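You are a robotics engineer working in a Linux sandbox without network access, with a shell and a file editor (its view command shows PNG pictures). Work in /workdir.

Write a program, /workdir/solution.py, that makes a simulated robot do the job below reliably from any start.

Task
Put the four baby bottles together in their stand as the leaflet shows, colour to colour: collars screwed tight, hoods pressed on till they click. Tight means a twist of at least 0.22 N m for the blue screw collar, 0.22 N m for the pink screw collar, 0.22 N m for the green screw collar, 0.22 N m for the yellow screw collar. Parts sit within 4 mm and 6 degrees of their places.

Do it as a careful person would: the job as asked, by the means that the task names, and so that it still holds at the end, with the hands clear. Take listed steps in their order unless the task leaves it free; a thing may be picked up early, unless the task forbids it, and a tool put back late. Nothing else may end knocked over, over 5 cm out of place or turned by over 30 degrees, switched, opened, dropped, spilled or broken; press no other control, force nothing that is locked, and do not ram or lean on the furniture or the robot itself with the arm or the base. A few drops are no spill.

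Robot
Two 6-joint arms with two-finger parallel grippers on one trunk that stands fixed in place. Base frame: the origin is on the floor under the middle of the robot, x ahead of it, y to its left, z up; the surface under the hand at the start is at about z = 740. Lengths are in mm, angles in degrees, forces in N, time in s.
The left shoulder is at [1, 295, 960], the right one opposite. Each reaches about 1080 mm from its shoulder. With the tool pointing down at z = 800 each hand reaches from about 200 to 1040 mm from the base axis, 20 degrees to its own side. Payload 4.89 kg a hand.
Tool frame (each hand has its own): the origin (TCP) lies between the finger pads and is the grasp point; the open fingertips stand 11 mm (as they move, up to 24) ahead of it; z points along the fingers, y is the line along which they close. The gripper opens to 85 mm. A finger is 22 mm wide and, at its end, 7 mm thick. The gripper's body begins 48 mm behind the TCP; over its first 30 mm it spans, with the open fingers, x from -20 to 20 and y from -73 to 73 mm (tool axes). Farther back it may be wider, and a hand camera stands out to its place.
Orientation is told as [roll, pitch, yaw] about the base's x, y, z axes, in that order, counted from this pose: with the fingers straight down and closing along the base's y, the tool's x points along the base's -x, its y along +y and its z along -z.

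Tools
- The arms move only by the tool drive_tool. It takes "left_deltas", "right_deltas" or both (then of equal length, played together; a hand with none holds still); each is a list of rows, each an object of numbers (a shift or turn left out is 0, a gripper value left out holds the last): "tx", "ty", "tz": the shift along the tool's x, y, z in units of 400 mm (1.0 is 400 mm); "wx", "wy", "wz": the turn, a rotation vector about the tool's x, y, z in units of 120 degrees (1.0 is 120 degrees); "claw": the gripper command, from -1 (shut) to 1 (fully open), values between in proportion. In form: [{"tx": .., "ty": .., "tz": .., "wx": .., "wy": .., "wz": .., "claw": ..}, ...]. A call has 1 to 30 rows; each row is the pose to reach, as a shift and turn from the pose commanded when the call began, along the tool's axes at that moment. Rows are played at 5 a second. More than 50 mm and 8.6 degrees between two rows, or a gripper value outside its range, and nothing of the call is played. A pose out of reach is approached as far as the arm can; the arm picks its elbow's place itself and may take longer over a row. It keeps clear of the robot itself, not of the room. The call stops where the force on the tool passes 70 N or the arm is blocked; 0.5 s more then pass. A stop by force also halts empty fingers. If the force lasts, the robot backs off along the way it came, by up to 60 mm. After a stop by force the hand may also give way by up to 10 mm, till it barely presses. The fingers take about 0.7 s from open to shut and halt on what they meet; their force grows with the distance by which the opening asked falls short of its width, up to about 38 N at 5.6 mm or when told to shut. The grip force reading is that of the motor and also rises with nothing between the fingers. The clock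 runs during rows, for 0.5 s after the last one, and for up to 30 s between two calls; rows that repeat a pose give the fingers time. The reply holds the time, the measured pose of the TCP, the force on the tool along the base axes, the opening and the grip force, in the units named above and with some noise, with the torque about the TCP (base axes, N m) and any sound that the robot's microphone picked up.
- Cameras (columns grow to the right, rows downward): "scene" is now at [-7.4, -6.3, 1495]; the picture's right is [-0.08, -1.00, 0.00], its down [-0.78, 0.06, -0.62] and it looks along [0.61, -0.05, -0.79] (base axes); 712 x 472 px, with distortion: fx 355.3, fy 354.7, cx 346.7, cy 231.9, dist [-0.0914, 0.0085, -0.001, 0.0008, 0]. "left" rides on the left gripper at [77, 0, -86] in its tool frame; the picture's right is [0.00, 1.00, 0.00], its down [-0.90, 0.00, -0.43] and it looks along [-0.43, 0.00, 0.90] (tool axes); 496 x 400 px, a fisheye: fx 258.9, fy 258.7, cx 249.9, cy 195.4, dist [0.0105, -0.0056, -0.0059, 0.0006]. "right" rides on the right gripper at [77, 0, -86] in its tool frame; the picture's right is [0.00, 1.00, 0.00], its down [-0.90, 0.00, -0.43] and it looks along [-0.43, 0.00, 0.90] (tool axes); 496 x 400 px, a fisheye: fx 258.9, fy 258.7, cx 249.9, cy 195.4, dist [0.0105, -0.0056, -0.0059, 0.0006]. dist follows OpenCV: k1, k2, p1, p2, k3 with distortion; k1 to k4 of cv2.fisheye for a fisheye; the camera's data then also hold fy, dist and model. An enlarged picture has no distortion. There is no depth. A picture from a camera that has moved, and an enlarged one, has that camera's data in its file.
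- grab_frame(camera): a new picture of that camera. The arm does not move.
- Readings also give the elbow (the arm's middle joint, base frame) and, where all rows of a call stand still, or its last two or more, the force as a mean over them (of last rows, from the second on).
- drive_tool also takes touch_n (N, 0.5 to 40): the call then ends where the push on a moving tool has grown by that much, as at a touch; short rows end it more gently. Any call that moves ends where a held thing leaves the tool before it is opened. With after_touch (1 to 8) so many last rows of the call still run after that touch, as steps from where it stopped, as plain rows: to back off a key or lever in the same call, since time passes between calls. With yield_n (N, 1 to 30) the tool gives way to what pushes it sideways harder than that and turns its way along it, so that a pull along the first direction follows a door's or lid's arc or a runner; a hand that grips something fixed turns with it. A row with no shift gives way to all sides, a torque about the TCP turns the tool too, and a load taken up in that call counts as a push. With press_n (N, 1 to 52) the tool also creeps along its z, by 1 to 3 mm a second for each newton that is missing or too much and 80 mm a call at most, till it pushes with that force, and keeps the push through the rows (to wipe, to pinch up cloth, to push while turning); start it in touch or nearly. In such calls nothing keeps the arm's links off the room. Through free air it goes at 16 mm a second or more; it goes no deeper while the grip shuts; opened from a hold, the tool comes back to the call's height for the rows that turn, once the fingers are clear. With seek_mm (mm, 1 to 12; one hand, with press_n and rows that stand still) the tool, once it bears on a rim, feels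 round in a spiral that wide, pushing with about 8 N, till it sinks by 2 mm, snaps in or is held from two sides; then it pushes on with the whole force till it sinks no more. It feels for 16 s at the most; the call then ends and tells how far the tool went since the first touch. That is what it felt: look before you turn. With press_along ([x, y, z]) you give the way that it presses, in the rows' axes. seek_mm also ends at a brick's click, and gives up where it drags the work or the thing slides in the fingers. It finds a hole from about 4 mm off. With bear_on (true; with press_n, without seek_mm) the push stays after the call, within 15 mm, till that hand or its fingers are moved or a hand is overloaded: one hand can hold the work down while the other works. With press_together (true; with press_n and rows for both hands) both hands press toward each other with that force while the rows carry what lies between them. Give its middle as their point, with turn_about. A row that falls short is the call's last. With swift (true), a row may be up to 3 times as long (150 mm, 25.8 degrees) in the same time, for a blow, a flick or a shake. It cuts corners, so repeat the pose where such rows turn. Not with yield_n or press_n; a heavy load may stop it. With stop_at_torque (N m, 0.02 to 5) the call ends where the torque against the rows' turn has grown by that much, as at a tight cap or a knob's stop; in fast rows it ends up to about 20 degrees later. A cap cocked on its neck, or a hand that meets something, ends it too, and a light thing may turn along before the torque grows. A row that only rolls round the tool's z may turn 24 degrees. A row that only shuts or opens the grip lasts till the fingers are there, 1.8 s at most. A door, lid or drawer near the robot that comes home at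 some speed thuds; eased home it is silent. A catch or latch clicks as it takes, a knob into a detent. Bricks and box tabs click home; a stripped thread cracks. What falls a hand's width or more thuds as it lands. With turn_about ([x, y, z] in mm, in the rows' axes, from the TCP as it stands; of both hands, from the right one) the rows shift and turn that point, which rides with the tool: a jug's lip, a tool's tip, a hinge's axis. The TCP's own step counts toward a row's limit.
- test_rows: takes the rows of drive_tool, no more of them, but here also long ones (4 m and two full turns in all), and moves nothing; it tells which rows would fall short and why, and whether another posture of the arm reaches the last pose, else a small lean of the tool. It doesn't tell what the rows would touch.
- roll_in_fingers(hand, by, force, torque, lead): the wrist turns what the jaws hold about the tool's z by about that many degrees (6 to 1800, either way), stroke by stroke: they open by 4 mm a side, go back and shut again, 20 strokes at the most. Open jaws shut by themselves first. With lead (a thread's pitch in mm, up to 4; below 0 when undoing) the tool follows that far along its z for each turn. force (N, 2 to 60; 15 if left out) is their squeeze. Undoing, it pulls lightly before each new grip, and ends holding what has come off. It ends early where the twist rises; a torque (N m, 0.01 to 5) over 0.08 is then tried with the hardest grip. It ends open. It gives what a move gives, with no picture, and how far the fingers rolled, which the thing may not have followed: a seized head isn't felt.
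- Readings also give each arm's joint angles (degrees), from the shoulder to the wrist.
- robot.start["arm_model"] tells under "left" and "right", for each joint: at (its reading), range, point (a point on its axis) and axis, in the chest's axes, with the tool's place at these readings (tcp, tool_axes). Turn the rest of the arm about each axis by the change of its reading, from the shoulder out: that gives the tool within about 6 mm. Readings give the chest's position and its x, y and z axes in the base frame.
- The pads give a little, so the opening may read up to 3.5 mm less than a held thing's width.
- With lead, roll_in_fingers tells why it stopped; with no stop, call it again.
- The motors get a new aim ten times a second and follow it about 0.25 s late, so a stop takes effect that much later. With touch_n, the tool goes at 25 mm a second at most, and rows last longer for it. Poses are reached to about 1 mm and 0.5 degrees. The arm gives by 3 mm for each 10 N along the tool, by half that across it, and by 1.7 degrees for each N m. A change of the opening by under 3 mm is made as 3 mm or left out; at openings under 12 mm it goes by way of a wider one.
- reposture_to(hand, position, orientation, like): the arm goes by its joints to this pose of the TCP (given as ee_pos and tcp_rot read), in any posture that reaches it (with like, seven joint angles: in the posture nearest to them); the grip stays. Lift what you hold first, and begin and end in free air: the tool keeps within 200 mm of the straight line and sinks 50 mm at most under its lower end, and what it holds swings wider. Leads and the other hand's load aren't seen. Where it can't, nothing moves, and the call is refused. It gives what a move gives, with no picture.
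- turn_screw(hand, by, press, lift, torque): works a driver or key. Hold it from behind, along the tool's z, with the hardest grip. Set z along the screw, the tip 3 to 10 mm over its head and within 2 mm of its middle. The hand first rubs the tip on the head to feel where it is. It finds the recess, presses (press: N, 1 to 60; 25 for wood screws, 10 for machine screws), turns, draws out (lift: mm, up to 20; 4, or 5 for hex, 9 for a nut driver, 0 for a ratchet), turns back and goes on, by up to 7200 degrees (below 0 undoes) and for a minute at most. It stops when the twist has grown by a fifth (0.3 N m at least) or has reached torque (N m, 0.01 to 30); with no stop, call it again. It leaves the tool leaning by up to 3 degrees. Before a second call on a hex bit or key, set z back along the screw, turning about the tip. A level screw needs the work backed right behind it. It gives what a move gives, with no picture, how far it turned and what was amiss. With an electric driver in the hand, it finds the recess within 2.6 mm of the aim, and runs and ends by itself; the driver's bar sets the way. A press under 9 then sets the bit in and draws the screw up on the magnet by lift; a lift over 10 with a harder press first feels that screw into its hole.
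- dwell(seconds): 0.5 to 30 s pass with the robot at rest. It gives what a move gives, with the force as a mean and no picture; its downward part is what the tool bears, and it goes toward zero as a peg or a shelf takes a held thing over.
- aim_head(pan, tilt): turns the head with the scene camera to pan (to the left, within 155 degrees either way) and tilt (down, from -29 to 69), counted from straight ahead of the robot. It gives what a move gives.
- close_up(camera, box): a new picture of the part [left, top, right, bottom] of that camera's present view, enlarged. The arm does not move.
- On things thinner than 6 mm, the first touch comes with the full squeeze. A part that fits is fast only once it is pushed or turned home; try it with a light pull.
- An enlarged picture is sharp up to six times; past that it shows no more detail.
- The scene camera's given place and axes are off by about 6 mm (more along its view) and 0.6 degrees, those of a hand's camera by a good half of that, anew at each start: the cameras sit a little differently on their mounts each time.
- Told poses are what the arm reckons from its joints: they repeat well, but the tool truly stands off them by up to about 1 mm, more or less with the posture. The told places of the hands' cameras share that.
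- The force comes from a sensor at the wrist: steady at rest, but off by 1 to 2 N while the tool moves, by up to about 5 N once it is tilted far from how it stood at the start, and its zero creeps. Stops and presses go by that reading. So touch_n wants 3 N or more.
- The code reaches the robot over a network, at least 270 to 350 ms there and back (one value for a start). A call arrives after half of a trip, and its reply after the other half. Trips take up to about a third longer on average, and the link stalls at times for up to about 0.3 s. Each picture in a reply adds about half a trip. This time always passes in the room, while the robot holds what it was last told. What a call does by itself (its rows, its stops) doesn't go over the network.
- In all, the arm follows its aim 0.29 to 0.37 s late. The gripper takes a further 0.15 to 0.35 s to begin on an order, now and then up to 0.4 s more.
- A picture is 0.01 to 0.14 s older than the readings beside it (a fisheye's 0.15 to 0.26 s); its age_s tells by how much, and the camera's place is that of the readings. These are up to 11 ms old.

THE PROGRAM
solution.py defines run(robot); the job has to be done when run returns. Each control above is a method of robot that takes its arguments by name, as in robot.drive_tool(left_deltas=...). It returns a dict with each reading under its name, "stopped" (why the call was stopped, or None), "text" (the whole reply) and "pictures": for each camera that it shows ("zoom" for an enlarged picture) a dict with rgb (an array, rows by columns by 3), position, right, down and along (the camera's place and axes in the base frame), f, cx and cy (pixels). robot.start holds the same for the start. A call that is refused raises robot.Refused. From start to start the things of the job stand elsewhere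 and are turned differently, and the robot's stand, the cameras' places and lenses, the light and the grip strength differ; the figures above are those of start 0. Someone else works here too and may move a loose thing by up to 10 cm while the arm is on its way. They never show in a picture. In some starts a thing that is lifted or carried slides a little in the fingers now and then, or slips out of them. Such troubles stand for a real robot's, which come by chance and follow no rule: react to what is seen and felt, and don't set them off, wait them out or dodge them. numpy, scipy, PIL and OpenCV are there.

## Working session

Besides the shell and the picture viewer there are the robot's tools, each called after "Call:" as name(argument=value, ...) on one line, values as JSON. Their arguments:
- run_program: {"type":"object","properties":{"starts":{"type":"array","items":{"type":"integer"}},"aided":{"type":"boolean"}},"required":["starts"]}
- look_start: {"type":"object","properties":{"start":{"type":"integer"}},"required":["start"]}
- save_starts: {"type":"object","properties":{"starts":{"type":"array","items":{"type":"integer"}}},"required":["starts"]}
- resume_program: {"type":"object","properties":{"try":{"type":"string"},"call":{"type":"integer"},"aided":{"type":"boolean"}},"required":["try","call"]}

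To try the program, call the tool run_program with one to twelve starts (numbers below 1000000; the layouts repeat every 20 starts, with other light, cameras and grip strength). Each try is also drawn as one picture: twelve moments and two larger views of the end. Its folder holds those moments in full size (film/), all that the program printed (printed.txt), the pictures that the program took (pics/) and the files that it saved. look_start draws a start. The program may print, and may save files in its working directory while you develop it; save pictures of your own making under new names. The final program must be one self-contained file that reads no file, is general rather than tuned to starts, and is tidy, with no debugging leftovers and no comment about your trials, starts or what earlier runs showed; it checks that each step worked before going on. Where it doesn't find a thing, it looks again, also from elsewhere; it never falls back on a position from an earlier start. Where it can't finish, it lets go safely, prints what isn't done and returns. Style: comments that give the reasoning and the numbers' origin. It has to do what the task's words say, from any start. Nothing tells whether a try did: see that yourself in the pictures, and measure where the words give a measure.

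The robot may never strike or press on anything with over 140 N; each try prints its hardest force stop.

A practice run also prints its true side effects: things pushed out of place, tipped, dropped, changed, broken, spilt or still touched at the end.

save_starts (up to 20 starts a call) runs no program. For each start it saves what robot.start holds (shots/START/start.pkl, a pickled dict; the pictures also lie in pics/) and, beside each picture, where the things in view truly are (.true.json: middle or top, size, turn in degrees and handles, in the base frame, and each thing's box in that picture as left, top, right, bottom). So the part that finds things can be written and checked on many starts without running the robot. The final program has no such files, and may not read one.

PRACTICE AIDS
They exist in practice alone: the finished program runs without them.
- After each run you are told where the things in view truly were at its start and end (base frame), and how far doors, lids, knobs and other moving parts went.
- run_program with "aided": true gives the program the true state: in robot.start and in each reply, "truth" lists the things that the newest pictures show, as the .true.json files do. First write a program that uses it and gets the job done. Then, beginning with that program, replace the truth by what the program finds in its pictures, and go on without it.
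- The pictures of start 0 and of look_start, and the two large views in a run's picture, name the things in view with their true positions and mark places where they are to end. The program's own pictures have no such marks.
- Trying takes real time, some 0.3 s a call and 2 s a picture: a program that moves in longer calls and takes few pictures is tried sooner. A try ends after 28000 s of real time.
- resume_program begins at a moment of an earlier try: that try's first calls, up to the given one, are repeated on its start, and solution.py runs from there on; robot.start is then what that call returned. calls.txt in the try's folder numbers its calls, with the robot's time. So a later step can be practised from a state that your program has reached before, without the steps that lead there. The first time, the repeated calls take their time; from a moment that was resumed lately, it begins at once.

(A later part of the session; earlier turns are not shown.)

Call:
run_program(starts=[34,32,44,27,1], aided=true)

```text
start 34: the program ran to its end; ended at 1404 s after 593 calls; force stops 0; side effects: none; picture: runs/014_start34/film.png
truly, at the start (base frame, mm): bottle stand middle [740.0, 10.0, 763.0], turned -90.0 degrees; blue baby bottle middle [833.0, 126.0, 797.0], turned -89.0 degrees; air vent middle [538.0, 331.0, 756.0], turned 46.0 degrees; teat middle [547.0, 238.0, 765.0], turned 84.0 degrees; pink baby bottle middle [821.0, -388.0, 797.0], turned -47.0 degrees; air vent middle [710.0, 396.0, 756.0], turned -176.0 degrees; teat middle [550.0, -6.0, 765.0], turned 131.0 degrees; green baby bottle middle [828.0, -16.0, 797.0], turned 2.0 degrees; air vent middle [546.0, -114.0, 756.0], turned -34.0 degrees; teat middle [648.0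, 54.0, 765.0], turned -122.0 degrees; yellow baby bottle middle [955.0, -230.0, 790.0], turned 34.0 degrees; air vent middle [611.0, -310.0, 756.0], turned -94.0 degrees; teat middle [615.0, -395.0, 765.0], turned 92.0 degrees; blue screw collar middle [683.0, -251.0, 757.0], turned 165.0 degrees; blue bottle hood middle [828.0, 386.0, 770.0], turned 80.0 degrees; pink screw collar middle [639.0, 252.0, 757.0], turned -168.0 degrees
truly, at the end (base frame, mm): bottle stand middle [739.0, 11.0, 763.0], turned -90.0 degrees; blue baby bottle middle [740.0, 128.0, 807.0], turned -99.0 degrees; air vent middle [740.0, 129.0, 857.0], turned 24.0 degrees; teat middle [740.0, 129.0, 879.0], turned 60.0 degrees; pink baby bottle middle [739.0, 50.0, 807.0], turned 13.0 degrees; air vent middle [739.0, 50.0, 857.0], turned 152.0 degrees; teat middle [739.0, 50.0, 879.0], turned 144.0 degrees; green baby bottle middle [740.0, -28.0, 807.0], turned 48.0 degrees; air vent middle [740.0, -28.0, 857.0], turned -30.0 degrees; teat middle [740.0, -28.0, 879.0], turned -137.0 degrees; yellow baby bottle middle [739.0, -106.0, 807.0], turned 48.0 degrees; air vent middle [739.0, -106.0, 857.0], turned -82.0 degrees; teat middle [739.0, -106.0, 879.0], turned 118.0 degrees; blue screw collar middle [740.0, 128.0, 857.0], turned 67.0 degrees; blue bottle hood middle [740.0, 128.0, 882.0], turned 44.0 degrees; pink screw collar middle [739.0, 50.0, 857.0], turned 147.0 degrees
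220 s: the four bottles are in place
353 s: the four vents are in place
486 s: the four teats are in place
blue collar: 0.38 N m
pink collar: 0.38 N m
green collar: 0.50 N m
yellow collar: 0.46 N m
1057 s: the four collars are in place
1161 s: the yellow hood looks different each time
1193 s: the yellow hood looks different each time
1226 s: the yellow hood looks different each time
1259 s: the yellow hood looks different each time
1399 s: the four hoods are in place
All four bottles are assembled.

start 32: the program ran to its end; ended at 1441 s after 632 calls; force stops 0; side effects: none; picture: runs/014_start32/film.png
truly, at the start (base frame, mm): bottle stand middle [490.0, 10.0, 763.0], turned -90.0 degrees; blue baby bottle middle [609.0, 332.0, 797.0], turned 147.0 degrees; air vent middle [299.0, 205.0, 756.0], turned 66.0 degrees; teat middle [400.0, 125.0, 765.0], turned 4.0 degrees; pink baby bottle middle [711.0, -312.0, 790.0], turned -82.0 degrees; air vent middle [311.0, 141.0, 756.0], turned 102.0 degrees; teat middle [272.0, -141.0, 763.0], turned 135.0 degrees; green baby bottle middle [516.0, 289.0, 797.0], turned -63.0 degrees; air vent middle [308.0, 80.0, 756.0], turned -9.0 degrees; teat middle [367.0, 36.0, 765.0], turned 76.0 degrees; yellow baby bottle middle [584.0, -280.0, 797.0], turned -67.0 degrees; air vent middle [481.0, -409.0, 753.0], turned -84.0 degrees; teat middle [304.0, -73.0, 765.0], turned -131.0 degrees; blue screw collar middle [349.0, -217.0, 757.0], turned 47.0 degrees; blue bottle hood middle [584.0, 17.0, 770.0], turned -86.0 degrees; pink screw collar middle [389.0, 308.0, 757.0], turned -45.0 degrees
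truly, at the end (base frame, mm): bottle stand middle [489.0, 11.0, 763.0], turned -90.0 degrees; blue baby bottle middle [489.0, 127.0, 807.0], turned 132.0 degrees; air vent middle [489.0, -28.0, 857.0], turned 51.0 degrees; teat middle [488.0, 128.0, 879.0], turned 17.0 degrees; pink baby bottle middle [489.0, 50.0, 807.0], turned -34.0 degrees; air vent middle [488.0, 127.0, 857.0], turned 132.0 degrees; teat middle [488.0, -28.0, 879.0], turned -73.0 degrees; green baby bottle middle [489.0, -29.0, 807.0], turned -107.0 degrees; air vent middle [489.0, 51.0, 857.0], turned -8.0 degrees; teat middle [489.0, 51.0, 879.0], turned 73.0 degrees; yellow baby bottle middle [489.0, -106.0, 807.0], turned -50.0 degrees; air vent middle [489.0, -106.0, 857.0], turned -4.0 degrees; teat middle [489.0, -106.0, 879.0], turned -144.0 degrees; blue screw collar middle [489.0, 127.0, 857.0], turned 53.0 degrees; blue bottle hood middle [489.0, 127.0, 882.0], turned -71.0 degrees; pink screw collar middle [489.0, 50.0, 857.0], turned -108.0 degrees
207 s: the four bottles are in place
365 s: the four vents are in place
508 s: the four teats are in place
blue collar: 0.54 N m
pink collar: 0.50 N m
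green collar: 0.35 N m
yellow collar: 0.51 N m
1106 s: the four collars are in place
1162 s: the yellow hood looks different each time
1191 s: the yellow hood looks different each time
1256 s: the yellow hood looks different each time
1438 s: the four hoods are in place
All four bottles are assembled.

start 44: the program ran to its end; ended at 1414 s after 555 calls; force stops 0; side effects: none; picture: runs/014_start44/film.png
truly, at the start (base frame, mm): bottle stand middle [540.0, 10.0, 763.0], turned -90.0 degrees; blue baby bottle middle [765.0, 268.0, 764.0], turned 93.0 degrees; air vent middle [321.0, 273.0, 753.0], turned 3.0 degrees; teat middle [464.0, 289.0, 765.0], turned -37.0 degrees; pink baby bottle middle [762.0, -376.0, 790.0], turned -89.0 degrees; air vent middle [342.0, -21.0, 756.0], turned 148.0 degrees; teat middle [491.0, 224.0, 765.0], turned 87.0 degrees; green baby bottle middle [774.0, 358.0, 764.0], turned 96.0 degrees; air vent middle [339.0, -326.0, 756.0], turned 155.0 degrees; teat middle [434.0, 46.0, 765.0], turned 138.0 degrees; yellow baby bottle middle [753.0, -262.0, 764.0], turned 87.0 degrees; air vent middle [351.0, -88.0, 756.0], turned -6.0 degrees; teat middle [359.0, 70.0, 765.0], turned 33.0 degrees; blue screw collar middle [364.0, -170.0, 757.0], turned 134.0 degrees; blue bottle hood middle [550.0, 250.0, 770.0], turned -90.0 degrees; pink screw collar middle [328.0, 401.0, 756.0], turned 150.0 degrees
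truly, at the end (base frame, mm): bottle stand middle [540.0, 9.0, 763.0], turned -90.0 degrees; blue baby bottle middle [540.0, 126.0, 807.0], turned 107.0 degrees; air vent middle [540.0, 48.0, 857.0], turned -32.0 degrees; teat middle [539.0, 126.0, 879.0], turned -54.0 degrees; pink baby bottle middle [540.0, 48.0, 807.0], turned -31.0 degrees; air vent middle [539.0, 126.0, 857.0], turned 174.0 degrees; teat middle [540.0, -30.0, 879.0], turned 55.0 degrees; green baby bottle middle [540.0, -30.0, 807.0], turned 17.0 degrees; air vent middle [540.0, -30.0, 857.0], turned -160.0 degrees; teat middle [540.0, -108.0, 879.0], turned 108.0 degrees; yellow baby bottle middle [540.0, -107.0, 807.0], turned 175.0 degrees; air vent middle [540.0, -108.0, 857.0], turned -21.0 degrees; teat middle [540.0, 47.0, 879.0], turned 31.0 degrees; blue screw collar middle [540.0, 126.0, 857.0], turned 123.0 degrees; blue bottle hood middle [540.0, 126.0, 882.0], turned -105.0 degrees; pink screw collar middle [540.0, 48.0, 857.0], turned -165.0 degrees
312 s: the four bottles are in place
478 s: the four vents are in place
614 s: the four teats are in place
blue collar: 0.40 N m
pink collar: 0.44 N m
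green collar: 0.48 N m
yellow collar: 0.36 N m
1207 s: the four collars are in place
1410 s: the four hoods are in place
All four bottles are assembled.

start 27: the program ran to its end; ended at 1431 s after 578 calls; force stops 0; side effects: none; picture: runs/014_start27/film.png
truly, at the start (base frame, mm): bottle stand middle [654.0, -134.0, 763.0], turned 92.0 degrees; blue baby bottle middle [621.0, 119.0, 797.0], turned 104.0 degrees; air vent middle [529.0, 89.0, 756.0], turned 18.0 degrees; teat middle [481.0, -81.0, 765.0], turned 165.0 degrees; pink baby bottle middle [645.0, -570.0, 764.0], turned -177.0 degrees; air vent middle [383.0, -94.0, 756.0], turned 53.0 degrees; teat middle [369.0, -34.0, 762.0], turned 90.0 degrees; green baby bottle middle [705.0, 129.0, 797.0], turned 77.0 degrees; air vent middle [519.0, -179.0, 756.0], turned 56.0 degrees; teat middle [425.0, -287.0, 765.0], turned -16.0 degrees; yellow baby bottle middle [688.0, -495.0, 797.0], turned -174.0 degrees; air vent middle [433.0, -506.0, 754.0], turned 15.0 degrees; teat middle [395.0, -438.0, 765.0], turned -149.0 degrees; blue screw collar middle [528.0, -248.0, 757.0], turned 69.0 degrees; blue bottle hood middle [652.0, 305.0, 770.0], turned -93.0 degrees; pink screw collar middle [442.0, 151.0, 757.0], turned -123.0 degrees
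truly, at the end (base frame, mm): bottle stand middle [654.0, -133.0, 763.0], turned 92.0 degrees; blue baby bottle middle [658.0, -250.0, 807.0], turned 28.0 degrees; air vent middle [649.0, -16.0, 857.0], turned 2.0 degrees; teat middle [652.0, -95.0, 879.0], turned 147.0 degrees; pink baby bottle middle [655.0, -172.0, 807.0], turned -44.0 degrees; air vent middle [655.0, -171.0, 857.0], turned 23.0 degrees; teat middle [649.0, -16.0, 879.0], turned 119.0 degrees; green baby bottle middle [652.0, -94.0, 807.0], turned 47.0 degrees; air vent middle [652.0, -95.0, 857.0], turned 24.0 degrees; teat middle [658.0, -250.0, 879.0], turned -15.0 degrees; yellow baby bottle middle [649.0, -16.0, 807.0], turned -128.0 degrees; air vent middle [658.0, -250.0, 857.0], turned 91.0 degrees; teat middle [655.0, -171.0, 879.0], turned -105.0 degrees; blue screw collar middle [658.0, -250.0, 857.0], turned 50.0 degrees; blue bottle hood middle [658.0, -250.0, 882.0], turned -103.0 degrees; pink screw collar middle [655.0, -172.0, 857.0], turned -157.0 degrees
279 s: the four bottles are in place
448 s: the four vents are in place
577 s: the four teats are in place
blue collar: 0.54 N m
pink collar: 0.62 N m
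green collar: 0.43 N m
yellow collar: 0.51 N m
1180 s: the four collars are in place
1304 s: the left arm has no clear way to [ 673. -276.  951.]
1426 s: the four hoods are in place
All four bottles are assembled.

start 1: the program ran to its end; ended at 48 s after 21 calls; force stops 0; side effects: none; picture: runs/014_start1/film.png
truly, at the start (base frame, mm): bottle stand middle [540.0, 10.0, 763.0], turned -90.0 degrees; blue baby bottle middle [687.0, 364.0, 797.0], turned 70.0 degrees; air vent middle [337.0, 332.0, 756.0], turned -15.0 degrees; teat middle [404.0, 326.0, 765.0], turned 30.0 degrees; pink baby bottle middle [654.0, -157.0, 797.0], turned -157.0 degrees; air vent middle [338.0, -73.0, 756.0], turned -38.0 degrees; teat middle [407.0, -1.0, 765.0], turned -170.0 degrees; green baby bottle middle [662.0, 57.0, 797.0], turned -112.0 degrees; air vent middle [455.0, 8.0, 756.0], turned -90.0 degrees; teat middle [341.0, 110.0, 765.0], turned -109.0 degrees; yellow baby bottle middle [635.0, -270.0, 797.0], turned 31.0 degrees; air vent middle [427.0, -154.0, 756.0], turned -21.0 degrees; teat middle [319.0, -6.0, 762.0], turned 43.0 degrees; blue screw collar middle [390.0, -404.0, 757.0], turned 44.0 degrees; blue bottle hood middle [556.0, 429.0, 769.0], turned 95.0 degrees; pink screw collar middle [417.0, 417.0, 757.0], turned -100.0 degrees
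truly, at the end (base frame, mm): bottle stand middle [540.0, 10.0, 763.0], turned -90.0 degrees; blue baby bottle middle [687.0, 364.0, 797.0], turned 70.0 degrees; air vent middle [337.0, 332.0, 756.0], turned -15.0 degrees; teat middle [404.0, 326.0, 765.0], turned 30.0 degrees; pink baby bottle middle [654.0, -157.0, 797.0], turned -157.0 degrees; air vent middle [338.0, -73.0, 756.0], turned -38.0 degrees; teat middle [407.0, -1.0, 765.0], turned -170.0 degrees; green baby bottle middle [662.0, 57.0, 797.0], turned -112.0 degrees; air vent middle [455.0, 8.0, 756.0], turned -90.0 degrees; teat middle [341.0, 110.0, 765.0], turned -109.0 degrees; yellow baby bottle middle [635.0, -270.0, 797.0], turned 31.0 degrees; air vent middle [427.0, -154.0, 756.0], turned -21.0 degrees; teat middle [319.0, -6.0, 762.0], turned 43.0 degrees; blue screw collar middle [390.0, -404.0, 757.0], turned 44.0 degrees; blue bottle hood middle [556.0, 429.0, 769.0], turned 95.0 degrees; pink screw collar middle [417.0, 417.0, 757.0], turned -100.0 degrees
Stopping: the right hand cannot look at [539. -39. 779.]
Not done: blue bottle not in place; pink bottle not in place; green bottle not in place; yellow bottle not in place; blue vent not in place; pink vent not in place; green vent not in place; yellow vent not in place; blue teat not in place; pink teat not in place; green teat not in place; yellow teat not in place; blue collar not in place; pink collar not in place; green collar not in place; yellow collar not in place; blue hood not in place; pink hood not in place; green hood not in place; yellow hood not in place; blue collar not tight; pink collar not tight; green collar not tight; yellow collar not tight; blue hood not clicked; pink hood not clicked; green hood not clicked; yellow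 hood not clicked
```

```bash
cd /workdir; ls; ls dev dev/src; wc -l dev/src/*.py dev/hook.py; df -h . | tail -1; du -sh runs; ls runs | tail -20
```

```text
dev
pics
runs
shots
solution.py
start0
dev:
build.sh
bundle.py
col.py
col2.py
hook.py
m0.png
m1.png
m2.png
m3.png
m4.png
mk.sh
mont.py
src
sv.py
t1.py
t10.py
t2.py
t3.py
t4.py
t5.py
t6.py
t7.py
t8.py
t9.py
tr.py
v.png
vlib.py
w.png
why.py
x1.py
x2.py
x3.py
x4.py
x5.py
x6.py
x7.py
xlib.py
y1.py

dev/src:
a_base.py
b_vision.py
c_arm.py
d_bench.py
e_rig.py
f_plan.py
g_job.py
  167 dev/src/a_base.py
  340 dev/src/b_vision.py
  134 dev/src/c_arm.py
  270 dev/src/d_bench.py
  213 dev/src/e_rig.py
  215 dev/src/f_plan.py
  423 dev/src/g_job.py
   81 dev/hook.py
 1843 total
/dev/vda        252G  2.5G   79G   3% /
1004M	runs
007_start14
008_start14
009_start14
010_start20
010_start22
010_start24
010_start27
010_start29
010_start38
011_start12
012_start14
012_start9
013_start12
013_start14
013_start4
014_start1
014_start27
014_start32
014_start34
014_start44
```

```bash
cd /workdir; cat dev/src/a_base.py dev/src/b_vision.py
```

```text
"""Assemble four baby bottles in their stand: bottles, vents, teats, collars, hoods.

The head camera maps the table. Each hand's camera is calibrated on the stand and then
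measures every part before the grasp, in the fingers and on its seat. All parts are
round, so a pose is a point and an axis. Lengths are in mm, angles in degrees.
"""
import re
from collections import Counter
from dataclasses import dataclass, replace
from itertools import product

import cv2
import numpy as np
from scipy.optimize import least_squares
from scipy.spatial.distance import cdist
from scipy.spatial.transform import Rotation

UP = np.array([0.0, 0.0, 1.0])
AHEAD = np.array([1.0, 0.0, 0.0])
HANDS = ("left", "right")
COLOURS = ("blue", "pink", "green", "yellow")  # the rings' order along the stand (leaflet)
TABLE_Z = 740.0  # from the task; the stand's measured height corrects it
MAT = 7.0        # thickness of the mat
PLATE = 10.0     # thickness of the stand's plate, on which the bottles stand
PITCH = 78.0     # from ring to ring


def unit(v):
    return np.asarray(v, float) / (np.linalg.norm(v) + 1e-12)


def cross(a, b):
    return np.array([a[1] * b[2] - a[2] * b[1], a[2] * b[0] - a[0] * b[2], a[0] * b[1] - a[1] * b[0]])


def angle(a, b):
    return float(np.degrees(np.arccos(np.clip(unit(a) @ unit(b), -1, 1))))


def turn(vector):
    """Rotation matrix of a rotation vector given in degrees."""
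    return cv2.Rodrigues(np.radians(np.asarray(vector, float)))[0]


def turn_of(matrix):
    return np.degrees(Rotation.from_matrix(matrix).as_rotvec())


def swing(a, b):
    """The shortest rotation that takes direction a to direction b."""
    pivot = cross(a, b)
    return turn((unit(pivot) if np.linalg.norm(pivot) > 1e-9 else frame(a)[:, 0]) * angle(a, b))


def frame(z, x=None):
    """Axes (as columns) with the given z, and x as near to the given one as can be."""
    z = unit(z)
    if x is None:
        x = AHEAD if abs(z[0]) < 0.9 else UP
    x = unit(x - z * (x @ z))
    return np.column_stack([x, cross(z, x), z])


def leaning(tilt, heading):
    """The direction that leans from straight up by tilt, toward the compass heading."""
    t, h = np.radians([tilt, heading])
    return np.array([np.sin(t) * np.cos(h), np.sin(t) * np.sin(h), np.cos(t)])


SPOKES = np.array([unit(v) for v in product((-1, 0, 1), repeat=3) if any(v)])


def around(point, radius):
    """Points on a ball."""
    return point + radius * SPOKES


@dataclass
class Shape:
    """A turned part. Radii and heights were measured in enlarged side views of the parts."""
    pieces: list       # convex sections from the bottom up, each a list of (radius, height)
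    marks: tuple = ()  # circles that show as edges: (radius, height, slope of the surface there)
    hole: tuple = ()   # (radius seen from above, radius seen from below) of a through hole
    rests: tuple = ()  # tilts, other than upright, at which it can lie after a fall
    sunk: float = -1   # up to this height its edges do not show when it is in the stand

    def __post_init__(self):
        self.outline = np.array([p for piece in self.pieces for p in piece], float)
        self.radius, self.height = self.outline.max(axis=0)
        # The cylinders (radius, from, to) that enclose the pieces.
        self.drums = np.array([(max(r for r, _ in piece), piece[0][1], piece[-1][1]) for piece in self.pieces])


SHAPES = {
    "ring": Shape([[(29, 0), (29, 22)]], marks=((29, 22, 0), (24.5, 19.3, 0)), hole=(25, 25), sunk=15),
    "bottle": Shape([[(20, 0), (24, 3.8), (24.2, 77.6), (20.8, 88)], [(17.2, 88.8), (17.4, 98.4), (16.9, 100)]],
                    marks=((14.1, 100, 0), (24.2, 71.3, 90), (24.1, 77.3, 85)), rests=(90,), sunk=30),
    "vent": Shape([[(12, 0), (13.4, 1.5), (13.4, 9)], [(16.9, 9), (16.9, 12.6)], [(9.4, 13), (9.2, 16), (7.7, 18)]],
                  marks=((3.15, 18, 0),), rests=(65, 145, 180), sunk=8.9),
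    "teat": Shape([[(16.8, 0), (16.9, 2), (16, 3)], [(13.3, 3), (12.2, 10.4), (11.1, 17.6), (4.3, 24)],
                   [(4.3, 24), (5.6, 30.4), (4.7, 34), (2.5, 36)]], marks=((11.1, 17.6, 60),), rests=(110,)),
    "collar": Shape([[(23.5, 0), (24.1, 0.8), (24.1, 11.5), (23.5, 12)], [(21, 12), (21, 19.5), (19.5, 21)]],
                    marks=((13.5, 21, 0),), hole=(13.5, 18), rests=(90, 110, 180)),
    "hood": Shape([[(24, 0), (24, 29.5), (15, 43.5), (12, 46)]], rests=(90, 123, 180)),
}
# Height of each part's bottom over the stand's plate when it is just set on its seat.
SEAT = {"bottle": 0.0, "vent": 91.0, "teat": 104.0, "collar": 95.5, "hood": 103.0}


@dataclass(eq=False)
class Part:
    kind: str
    colour: str       # its class in the pictures: one of COLOURS, "white" or "amber"
    pos: np.ndarray   # the middle of its bottom
    axis: np.ndarray  # from its bottom to its top

    @property
    def shape(self):
        return SHAPES[self.kind]

    @property
    def centre(self):
        return self.at(self.shape.height / 2)

    @property
    def tilt(self):
        return angle(self.axis, UP)

    @property
    def lowest(self):
        radius, height = self.shape.outline.T
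        return self.pos[2] + np.min(height * self.axis[2] - radius * np.hypot(*self.axis[:2]))

    def at(self, height):
        return self.pos + height * self.axis

    def is_near(self, other):
        """Whether both may be one thing: two things keep farther apart."""
        return np.linalg.norm(self.centre - other.centre) < 20 + 0.2 * max(self.shape.height, other.shape.height)

    def moved(self, shift, rotation=np.eye(3)):
        return replace(self, pos=shift + rotation @ self.pos, axis=rotation @ self.axis)

    def turned(self, rotation):
        """The same part turned about its centre."""
        return self.moved(self.centre - rotation @ self.centre, rotation)

    def resting(self, xy, floor, axis):
        """The same part with this axis, its centre over xy and its lowest point on floor."""
        part = replace(self, pos=np.zeros(3), axis=axis)
        return part.moved(np.r_[xy[:2] - part.centre[:2], floor - part.lowest])

    def circles(self, outline, count=64):
        """Points on the circles (radius, height) about its axis, one circle after the other."""
        phase = np.linspace(0, 2 * np.pi, count, endpoint=False)
        spokes = np.column_stack([np.cos(phase), np.sin(phase)]) @ frame(self.axis)[:, :2].T
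        return np.concatenate([self.at(height) + radius * spokes for radius, height in outline])

    def __str__(self):
        return f"{self.colour} {self.kind}" if self.colour in COLOURS else self.kind


def new_part(kind, colour, pos=(0, 0, 0), axis=UP):
    colour = {"vent": "white", "teat": "amber"}.get(kind, colour)
    return Part(kind, colour, np.array(pos, float), axis)


# ---------------------------------------------------------------------------- pictures

# Each colour class is a line in the plane (ln R/G, ln B/G) of white-balanced pictures,
# read off their histogram; shade and translucence move a colour along its line.
PALETTE = {
    "mat": [(0.18, -0.12), (0.28, -0.22)],
    "wood": [(0.14, -0.26), (0.31, -0.49)],
    "white": [(-0.04, 0.04), (0.04, -0.06)],
    "amber": [(0.27, -0.67), (0.48, -1.20)],
    "yellow": [(0.08, -0.42), (0.17, -0.70), (0.20, -2.50)],
    "green": [(-0.18, -0.18), (-1.50, -0.85)],
    "blue": [(-0.22, 0.22), (-0.50, 0.45), (-1.30, 0.75)],
    "pink": [(0.28, 0.08), (1.20, 0.45)],
}
CLASS = {name: index for index, name in enumerate([*PALETTE, "dark"])}
MAT_CHROMA = np.array([0.215, -0.155])  # the mat against the stand's white plate


def palette_table():
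    """Nearest class for each chroma from -2.56 to 2.56 in steps of 0.01."""
    nearness = []
    for line in PALETTE.values():
        canvas = np.ones((512, 512), np.uint8)
        cv2.polylines(canvas, [np.int32(np.round(np.array(line) * 100 + 256))], False, 0)
        nearness.append(cv2.distanceTransform(canvas, cv2.DIST_L2, cv2.DIST_MASK_PRECISE))
    return np.argmin(nearness, axis=0).astype(np.uint8)


CLASS_OF_CHROMA = palette_table()


class Camera:
    """What has been learnt about one camera: its colour cast and its true place on its mount."""

    def __init__(self):
        self.cast = np.zeros(2)
        self.error = np.zeros(6)  # shift (mm) and turn (degrees) in the axes of its mount


class View:
    """An enlarged, hence undistorted, picture with its camera's corrected pose."""

    def __init__(self, picture, camera, mount=np.eye(3)):
        self.camera, self.mount = camera, mount
        self.raw = cv2.GaussianBlur(np.asarray(picture["rgb"], np.float32), (0, 0), 0.9) + 1
        self.size = np.array(self.raw.shape[1::-1])
        self.f, self.middle = picture["f"], np.array([picture["cx"], picture["cy"]])
        axes = np.column_stack([picture[name] for name in ("right", "down", "along")])
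        self.told = np.array(picture["position"], float), Rotation.from_matrix(axes).as_matrix()
        self.hidden = np.zeros(self.raw.shape[:2], np.uint8)  # where the robot is in the way
        self.locate()
        self.classify()

    def locate(self, error=None):
        error = self.camera.error if error is None else error
        self.eye = self.told[0] + self.mount @ error[:3]
        self.axes = turn(self.mount @ error[3:]) @ self.told[1]
        return self

    def classify(self):
        rgb = self.raw / np.float32(np.exp([self.camera.cast[0], 0, self.camera.cast[1]]))
        self.chroma = np.log(rgb[..., ::2] / rgb[..., 1:2])
        self.value = rgb.max(axis=2)
        cell = np.clip(self.chroma * 100 + 256.5, 0, 511).astype(int)
        self.label = CLASS_OF_CHROMA[cell[..., 1], cell[..., 0]]
        # Under 30 of 255 the chroma is noise; the fingers are greys darker than 70.
        self.label[self.value < np.where(self.label == CLASS["white"], 70, 30)] = CLASS["dark"]
        # Edges are sought mostly in colour, since shadows and grain are edges of brightness.
        self.tones = rgb @ np.float32([[0.17, 1.5, 0], [0.17, -1.5, -1.5], [0.17, 0, 1.5]])
        self.memo = {}

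    def has(self, colour):
        """1 where the picture has this colour, else 0."""
        if colour not in self.memo:
            mask = self.label == CLASS[colour]
            if colour == "amber":  # turns yellow where its red is overexposed
                mask |= (self.label == CLASS["yellow"]) & (self.raw[..., 0] > 243)
            self.memo[colour] = np.float32(mask)
        return self.memo[colour]

    def slopes(self, blur):
        """The steps in tone from left to right and from top to bottom, at this blur."""
        blur = round(blur * 2) / 2
        if blur not in self.memo:
            smooth = cv2.GaussianBlur(self.tones, (0, 0), blur)
            gain = 2.5 * np.hypot(blur, 1.5) / 8  # makes a sharp step read as its height
            self.memo[blur] = [cv2.Sobel(smooth, -1, k, 1 - k, scale=gain) for k in (1, 0)]
        return self.memo[blur]

    def pixel(self, points):
        local = (points - self.eye) @ self.axes
        return self.middle + self.f * local[..., :2] / np.maximum(local[..., 2:], 1.0)

    def point(self, pixels, z):
        """Where the rays through these pixels meet the level z."""
        flat = (np.asarray(pixels, float) - self.middle) / self.f
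        rays = flat @ self.axes[:, :2].T + self.axes[:, 2]
        return self.eye + rays * (z - self.eye[2]) / np.minimum(rays[..., 2:], -1e-3)

    def scale(self, point):
        """Pixels per mm at this point."""
        return self.f / max((point - self.eye) @ self.axes[:, 2], 1.0)

    def sample(self, image, pixels, outside=0, mode=cv2.INTER_LINEAR):
        grid = np.float32(pixels if pixels.ndim == 3 else pixels[None])
        found = cv2.remap(image, grid, None, mode, borderValue=outside)
        return found if pixels.ndim == 3 else found[0]

    def is_hidden(self, pixels):
        return self.sample(self.hidden, pixels, 1, cv2.INTER_NEAREST) > 0

    def paint(self, canvas, points, origin=0, value=1):
        """Fill the picture of the convex hull of these points."""
        pixels = np.clip(self.pixel(points) - origin, -4000, 4000)
        cv2.fillConvexPoly(canvas, cv2.convexHull(np.int32(pixels * 16)), value, cv2.LINE_8, 4)

    def paint_part(self, canvas, part, origin=0, grow=0.0):
        for piece in part.shape.pieces:
            self.paint(canvas, part.circles([(r + grow, z) for r, z in piece], 24), origin)


# ---------------------------------------------------------------------------- finding parts

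def match(view, evidence, guess, area):
    """Slide the guessed part's silhouette over the box `area`. Returns (quality, part).

    Quality is the share of the silhouette in the part's colour, less the share that is
    plainly something else, less the share of a band around it that has the colour too.
    """
    scale = view.scale(guess.centre)
    band = max(2, round(4 * scale))
    outline = view.pixel(guess.circles(guess.shape.outline, 16))
    low = np.floor(outline.min(axis=0)).astype(int) - 2 * band
    size = np.ceil(outline.max(axis=0)).astype(int) + 2 * band - low
    if size.max() > 1.5 * view.size.max():
        return -1.0, guess
    body = np.zeros(size[::-1], np.float32)
    view.paint_part(body, guess, low)
    near = cv2.dilate(body, np.ones((3, 3)))
    around = cv2.dilate(near, cv2.getStructuringElement(cv2.MORPH_ELLIPSE, (2 * band + 1,) * 2)) - near
    around /= around.sum()
    facing = unit(view.eye - guess.centre) @ guess.axis
    if guess.shape.hole and abs(facing) > 0.3:
        mouth = np.zeros_like(body)
        circle = (guess.shape.hole[0], guess.shape.height) if facing > 0 else (guess.shape.hole[1], 0)
        view.paint(mouth, guess.circles([circle], 24), low)
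        body *= 1 - mouth
        around += 0.4 * mouth / max(mouth.sum(), 1)
    corner = np.array(area[:2]) - size // 2
    extent = tuple(int(v) for v in np.array(area[2:]) + size)
    crop = np.float32([[1, 0, -corner[0]], [0, 1, -corner[1]]])
    own, known, spill = (cv2.warpAffine(image, crop, extent, flags=cv2.INTER_NEAREST) for image in evidence)
    body /= max(body.sum(), 1)
    in_sight = np.maximum(cv2.matchTemplate(known, body, cv2.TM_CCORR), 0.4) ** 0.55
    quality = cv2.matchTemplate(own, body, cv2.TM_CCORR) / in_sight
    _, best, _, where = cv2.minMaxLoc(quality - cv2.matchTemplate(spill, around, cv2.TM_CCORR))
    centre = view.point(view.pixel(guess.centre) + corner + where - low, guess.centre[2])
    return best, guess.moved(centre - guess.centre)


def resting_axes(kind):
    """Every way in which the part may lie, other than upright."""
    step = 15 if kind == "bottle" else 30
    return [leaning(tilt, heading) for tilt in SHAPES[kind].rests
            for heading in (range(0, 360, step) if tilt < 180 else [0])]


def candidates(view, colour, kinds, floor, ignore):
    """Each (quality, part) that could explain a patch of this colour.

    floor(point) is the height that a part rests on; pixels in `ignore` count for nothing.
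    """
    patch = (view.has(colour) > 0) & ((view.hidden | ignore) == 0)
    # Bare ground inside a silhouette refutes it; another colour may just stand in front.
    ground = (view.has("mat") + view.has("wood") > 0) & ((view.hidden | ignore) == 0)
    count, regions, boxes, middles = cv2.connectedComponentsWithStats(np.uint8(patch))
    found = []
    for index in range(1, count):
        spot = view.point(middles[index], TABLE_Z + 25)
        if boxes[index, 4] < 250 * view.scale(spot) ** 2:  # half of a vent seen on edge
            continue
        # A collar's bore has the collar's colour, but is far darker than its outside.
        own = patch & (view.value > 0.5 * np.median(view.value[regions == index]))
        # White that goes on into the leaflet or the stand is no vent.
        spill = view.has(colour) if colour == "white" else own
        evidence = [np.float32(image) for image in (own - 0.5 * ground, patch | ground, spill)]

        def tried(kind, axis):
            guess = new_part(kind, colour).resting(spot, floor(spot), axis)
            guess = guess.resting(view.point(middles[index], guess.centre[2]), floor(spot), axis)
            quality, part = match(view, evidence, guess, boxes[index, :4])
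            # Parts stand upright unless they have fallen, so a tie goes to upright.
            return quality - (0 if axis is UP else 0.05 if kind == "bottle" else 0.15), part

        upright = [tried(kind, UP) for kind in kinds]
        found += upright
        for quality, part in upright:
            if max(q for q, _ in upright) < 0.72 or (part.kind == "bottle" and quality > 0.3):
                found += [tried(part.kind, axis) for axis in resting_axes(part.kind)]
    return found


# ---------------------------------------------------------------------------- measuring parts

def edge_points(view, part):
    """Points on the part's contours: (points, outward normals in the picture, on its outline)."""
    spacing = max(2.5, 1.2 * view.scale(part.centre))
    eye_height = (view.eye - part.pos) @ part.axis
    pieces = part.shape.pieces
    loops = pieces + [[mark[:2]] for mark in part.shape.marks]
    hulls = []
    for loop in loops:
        points = part.circles(loop)
        pixels = view.pixel(points)
        order = cv2.convexHull(np.float32(pixels), returnPoints=False)[:, 0]
        sides = np.roll(pixels[order], -1, axis=0) - pixels[order]
        lengths = np.linalg.norm(sides, axis=1) + 1e-9
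        hulls.append((points[order], pixels[order], sides[:, ::-1] * [1, -1] / lengths[:, None], lengths))
    result = []
    for index, (corners, _, normals, lengths) in enumerate(hulls):
        ends = np.cumsum(lengths)
        along = np.arange(0, ends[-1], min(spacing, ends[-1] / 30))
        side = np.minimum(np.searchsorted(ends, along, side="right"), len(ends) - 1)
        share = 1 - (ends[side] - along) / lengths[side]
        points = corners[side] + share[:, None] * (np.roll(corners, -1, axis=0) - corners)[side]
        keep, outer = np.ones(len(points), bool), np.full(len(points), index < len(pieces))
        if index >= len(pieces):  # a mark shows only where its surface faces the camera
            radius, height, slope = part.shape.marks[index - len(pieces)]
            outward, _, upward = leaning(slope, 0)
            facing, sight = outward * (points - part.at(height)) / radius + upward * part.axis, view.eye - points
            keep = np.sum(facing * sight, axis=1) > 0.12 * np.linalg.norm(sight, axis=1)
        for piece, (_, pixels, walls, _) in zip(pieces, hulls):
            low, high = piece[0][1], piece[-1][1]
            if piece is not loops[index]:
                clear = (view.pixel(points) @ walls.T - np.sum(pixels * walls, axis=1)).max(axis=1) > 0
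                outer &= clear
                if loops[index][-1][1] <= low < eye_height or loops[index][0][1] >= high > eye_height:
                    keep &= clear  # that piece is in front
        result.append((points[keep], normals[side][keep], outer[keep]))
    return [np.concatenate(column) for column in zip(*result)]


def edge_strength(view, colour, pixels, normals, outer, blur):
    """How plainly (0 to 1) the picture has an edge at each pixel, square to its normal."""
    du, dv = (view.sample(slope, pixels) for slope in view.slopes(blur))
    across = np.linalg.norm(du * normals[:, :1] + dv * normals[:, 1:], axis=-1)
    along = np.linalg.norm(du * normals[:, 1:] - dv * normals[:, :1], axis=-1)
    strength = np.maximum(across - along, 0)
    # Beyond a true outline the part's own colour has ended. Half strength is at a step of
    # 5 in 255, about what the bare rim of a clear hood makes.
    beyond = view.sample(view.has(colour), pixels + 3 * blur * normals)
    return strength / (strength + 5) * (1 - 0.6 * beyond * outer), across


def visible_edges(view, part, above):
    points, normals, outer = edge_points(view, part)
    pixels = view.pixel(points)
    seen = ~view.is_hidden(pixels) & ((points - part.pos) @ part.axis > above)
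    return points[seen], pixels[seen], normals[seen], outer[seen], seen.mean()


def align(view, part, search, above):
    """Slide the part across the view, by up to `search` mm, onto the most edges."""
    points, pixels, normals, outer, _ = visible_edges(view, part, above)
    if len(points) < 20:
        return 0.0, part
    scale = view.scale(part.centre)
    step = max(0.6 * scale, 1.0)
    steps = np.arange(-int(search * scale / step), int(search * scale / step) + 1) * step
    shifts = np.stack(np.meshgrid(steps, steps), axis=-1).reshape(-1, 1, 2)
    score = edge_strength(view, part.colour, pixels[::2] + shifts, normals[::2], outer[::2], step)[0].mean(axis=1)
    return score.max(), part.moved(view.axes[:, :2] @ shifts[score.argmax(), 0] / scale)


def fit(part, views, prior, loose, tilt, above):
    """Pull the part's edges onto the nearest ones in the views. Returns (support, part).

    Support is the mean strength of the edges found in place.
    """
    stiffness = np.diag(1 / np.square([*loose, *[np.radians(tilt)] * 3]))
    for reach in (1.6, 1.6, 1.2, 1.0, 0.8, 0.6, 0.6):
        normal = stiffness.copy()
        pull = stiffness @ np.r_[prior.centre - part.centre, cross(part.axis, prior.axis)]
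        agree = []
        for view in views:
            points, pixels, normals, outer, share = visible_edges(view, part, above)
            if len(points) < 20:
                continue
            scale = view.scale(part.centre)
            span, blur = max(reach * scale, 2.0), max(0.22 * scale, 0.8)
            steps = np.linspace(-1.2, 1.2, 25) * span
            strength, across = edge_strength(view, part.colour, pixels + steps[:, None, None] * normals,
                                             normals, outer, blur)
            crest = (across >= np.roll(across, 1, axis=0)) & (across >= np.roll(across, -1, axis=0))
            score = (strength * crest * np.exp(-(steps[:, None] / span) ** 2))[1:-1]
            best, index = score.argmax(axis=0) + 1, np.arange(len(points))
            before, peak, after = (across[best + k, index] for k in (-1, 0, 1))
            between = np.clip(0.5 * (before - after) / np.minimum(before + after - 2 * peak, -1e-6), -0.5, 0.5)
            offset, trust = steps[best] + 0.1 * span * between, (strength * crest)[best, index]
            # Pixels along the normal per mm of each point's motion, then per change of pose.
            local = np.column_stack([view.f * normals, -np.sum(normals * (pixels - view.middle), axis=1)])
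            slope = local @ view.axes.T / ((points - view.eye) @ view.axes[:, 2:])
            slope = np.hstack([slope, np.cross(points - part.centre, slope)])
            # Neighbouring points share their errors, so they count as 25 good to 0.12 mm.
            weight = trust ** 2 / (1 + (offset / (0.4 * span)) ** 2) * 25 * share / len(points)
            weight /= max(0.12 * scale, 0.3) ** 2
            normal += slope.T @ (slope * weight[:, None])
            pull += slope.T @ (offset * weight)
            agree.append(np.mean(trust * np.exp(-(offset / max(0.5 * scale, 1.2)) ** 2)))
        if not agree:
            return 0.0, part
        change = np.linalg.solve(normal, pull)
        change /= max(1, np.linalg.norm(change[3:]) / 0.12, np.linalg.norm(change[:3]) / 6)
        part = part.turned(turn(np.degrees(change[3:]))).moved(change[:3])
    return float(np.mean(agree)), part


def measure(prior, views, loose=(8, 8, 1.5), tilt=20.0, search=5.0, above=-1.0):
    """The pose near `prior` that best explains the views' edges. Returns (support, part).

    `loose` (mm along the base axes) and `tilt` say how wrong the prior may be, `search` (mm)
    how far off its edges may be. Edges under the height `above` on the part are left out.
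    """
    def oddness(part):
        shift = np.sum(((part.centre - prior.centre) / loose) ** 2)
        return 0.01 * (shift + 2 * (angle(part.axis, prior.axis) / tilt) ** 2)

    view = views[-1]
    ray = unit(prior.centre - view.eye)
    depth = 1 / np.linalg.norm(ray / loose)
    guesses = [prior.moved(k * depth * ray) for k in ((0, -1.2, 1.2) if depth > 3 else (0,))]
    # Neighbouring guesses differ by about 2 mm at the part's ends, which fit can bridge.
    step = 130 / max(prior.shape.height / 2, 12)
    for lean in np.arange(step, min(1.8 * tilt, 3.5 * step), step):
        for heading in np.linspace(0, 360, round(5 * lean / step), endpoint=False):
            guesses.append(prior.turned(swing(prior.axis, frame(prior.axis) @ leaning(lean, heading))))
    aligned = sorted((align(view, guess, search, above) for guess in guesses),
                     key=lambda item: oddness(item[1]) - item[0])
    fits = [fit(part, views, prior, loose, tilt, above) for _, part in aligned[:4]]
    return min(fits, key=lambda item: oddness(item[1]) - item[0])
```

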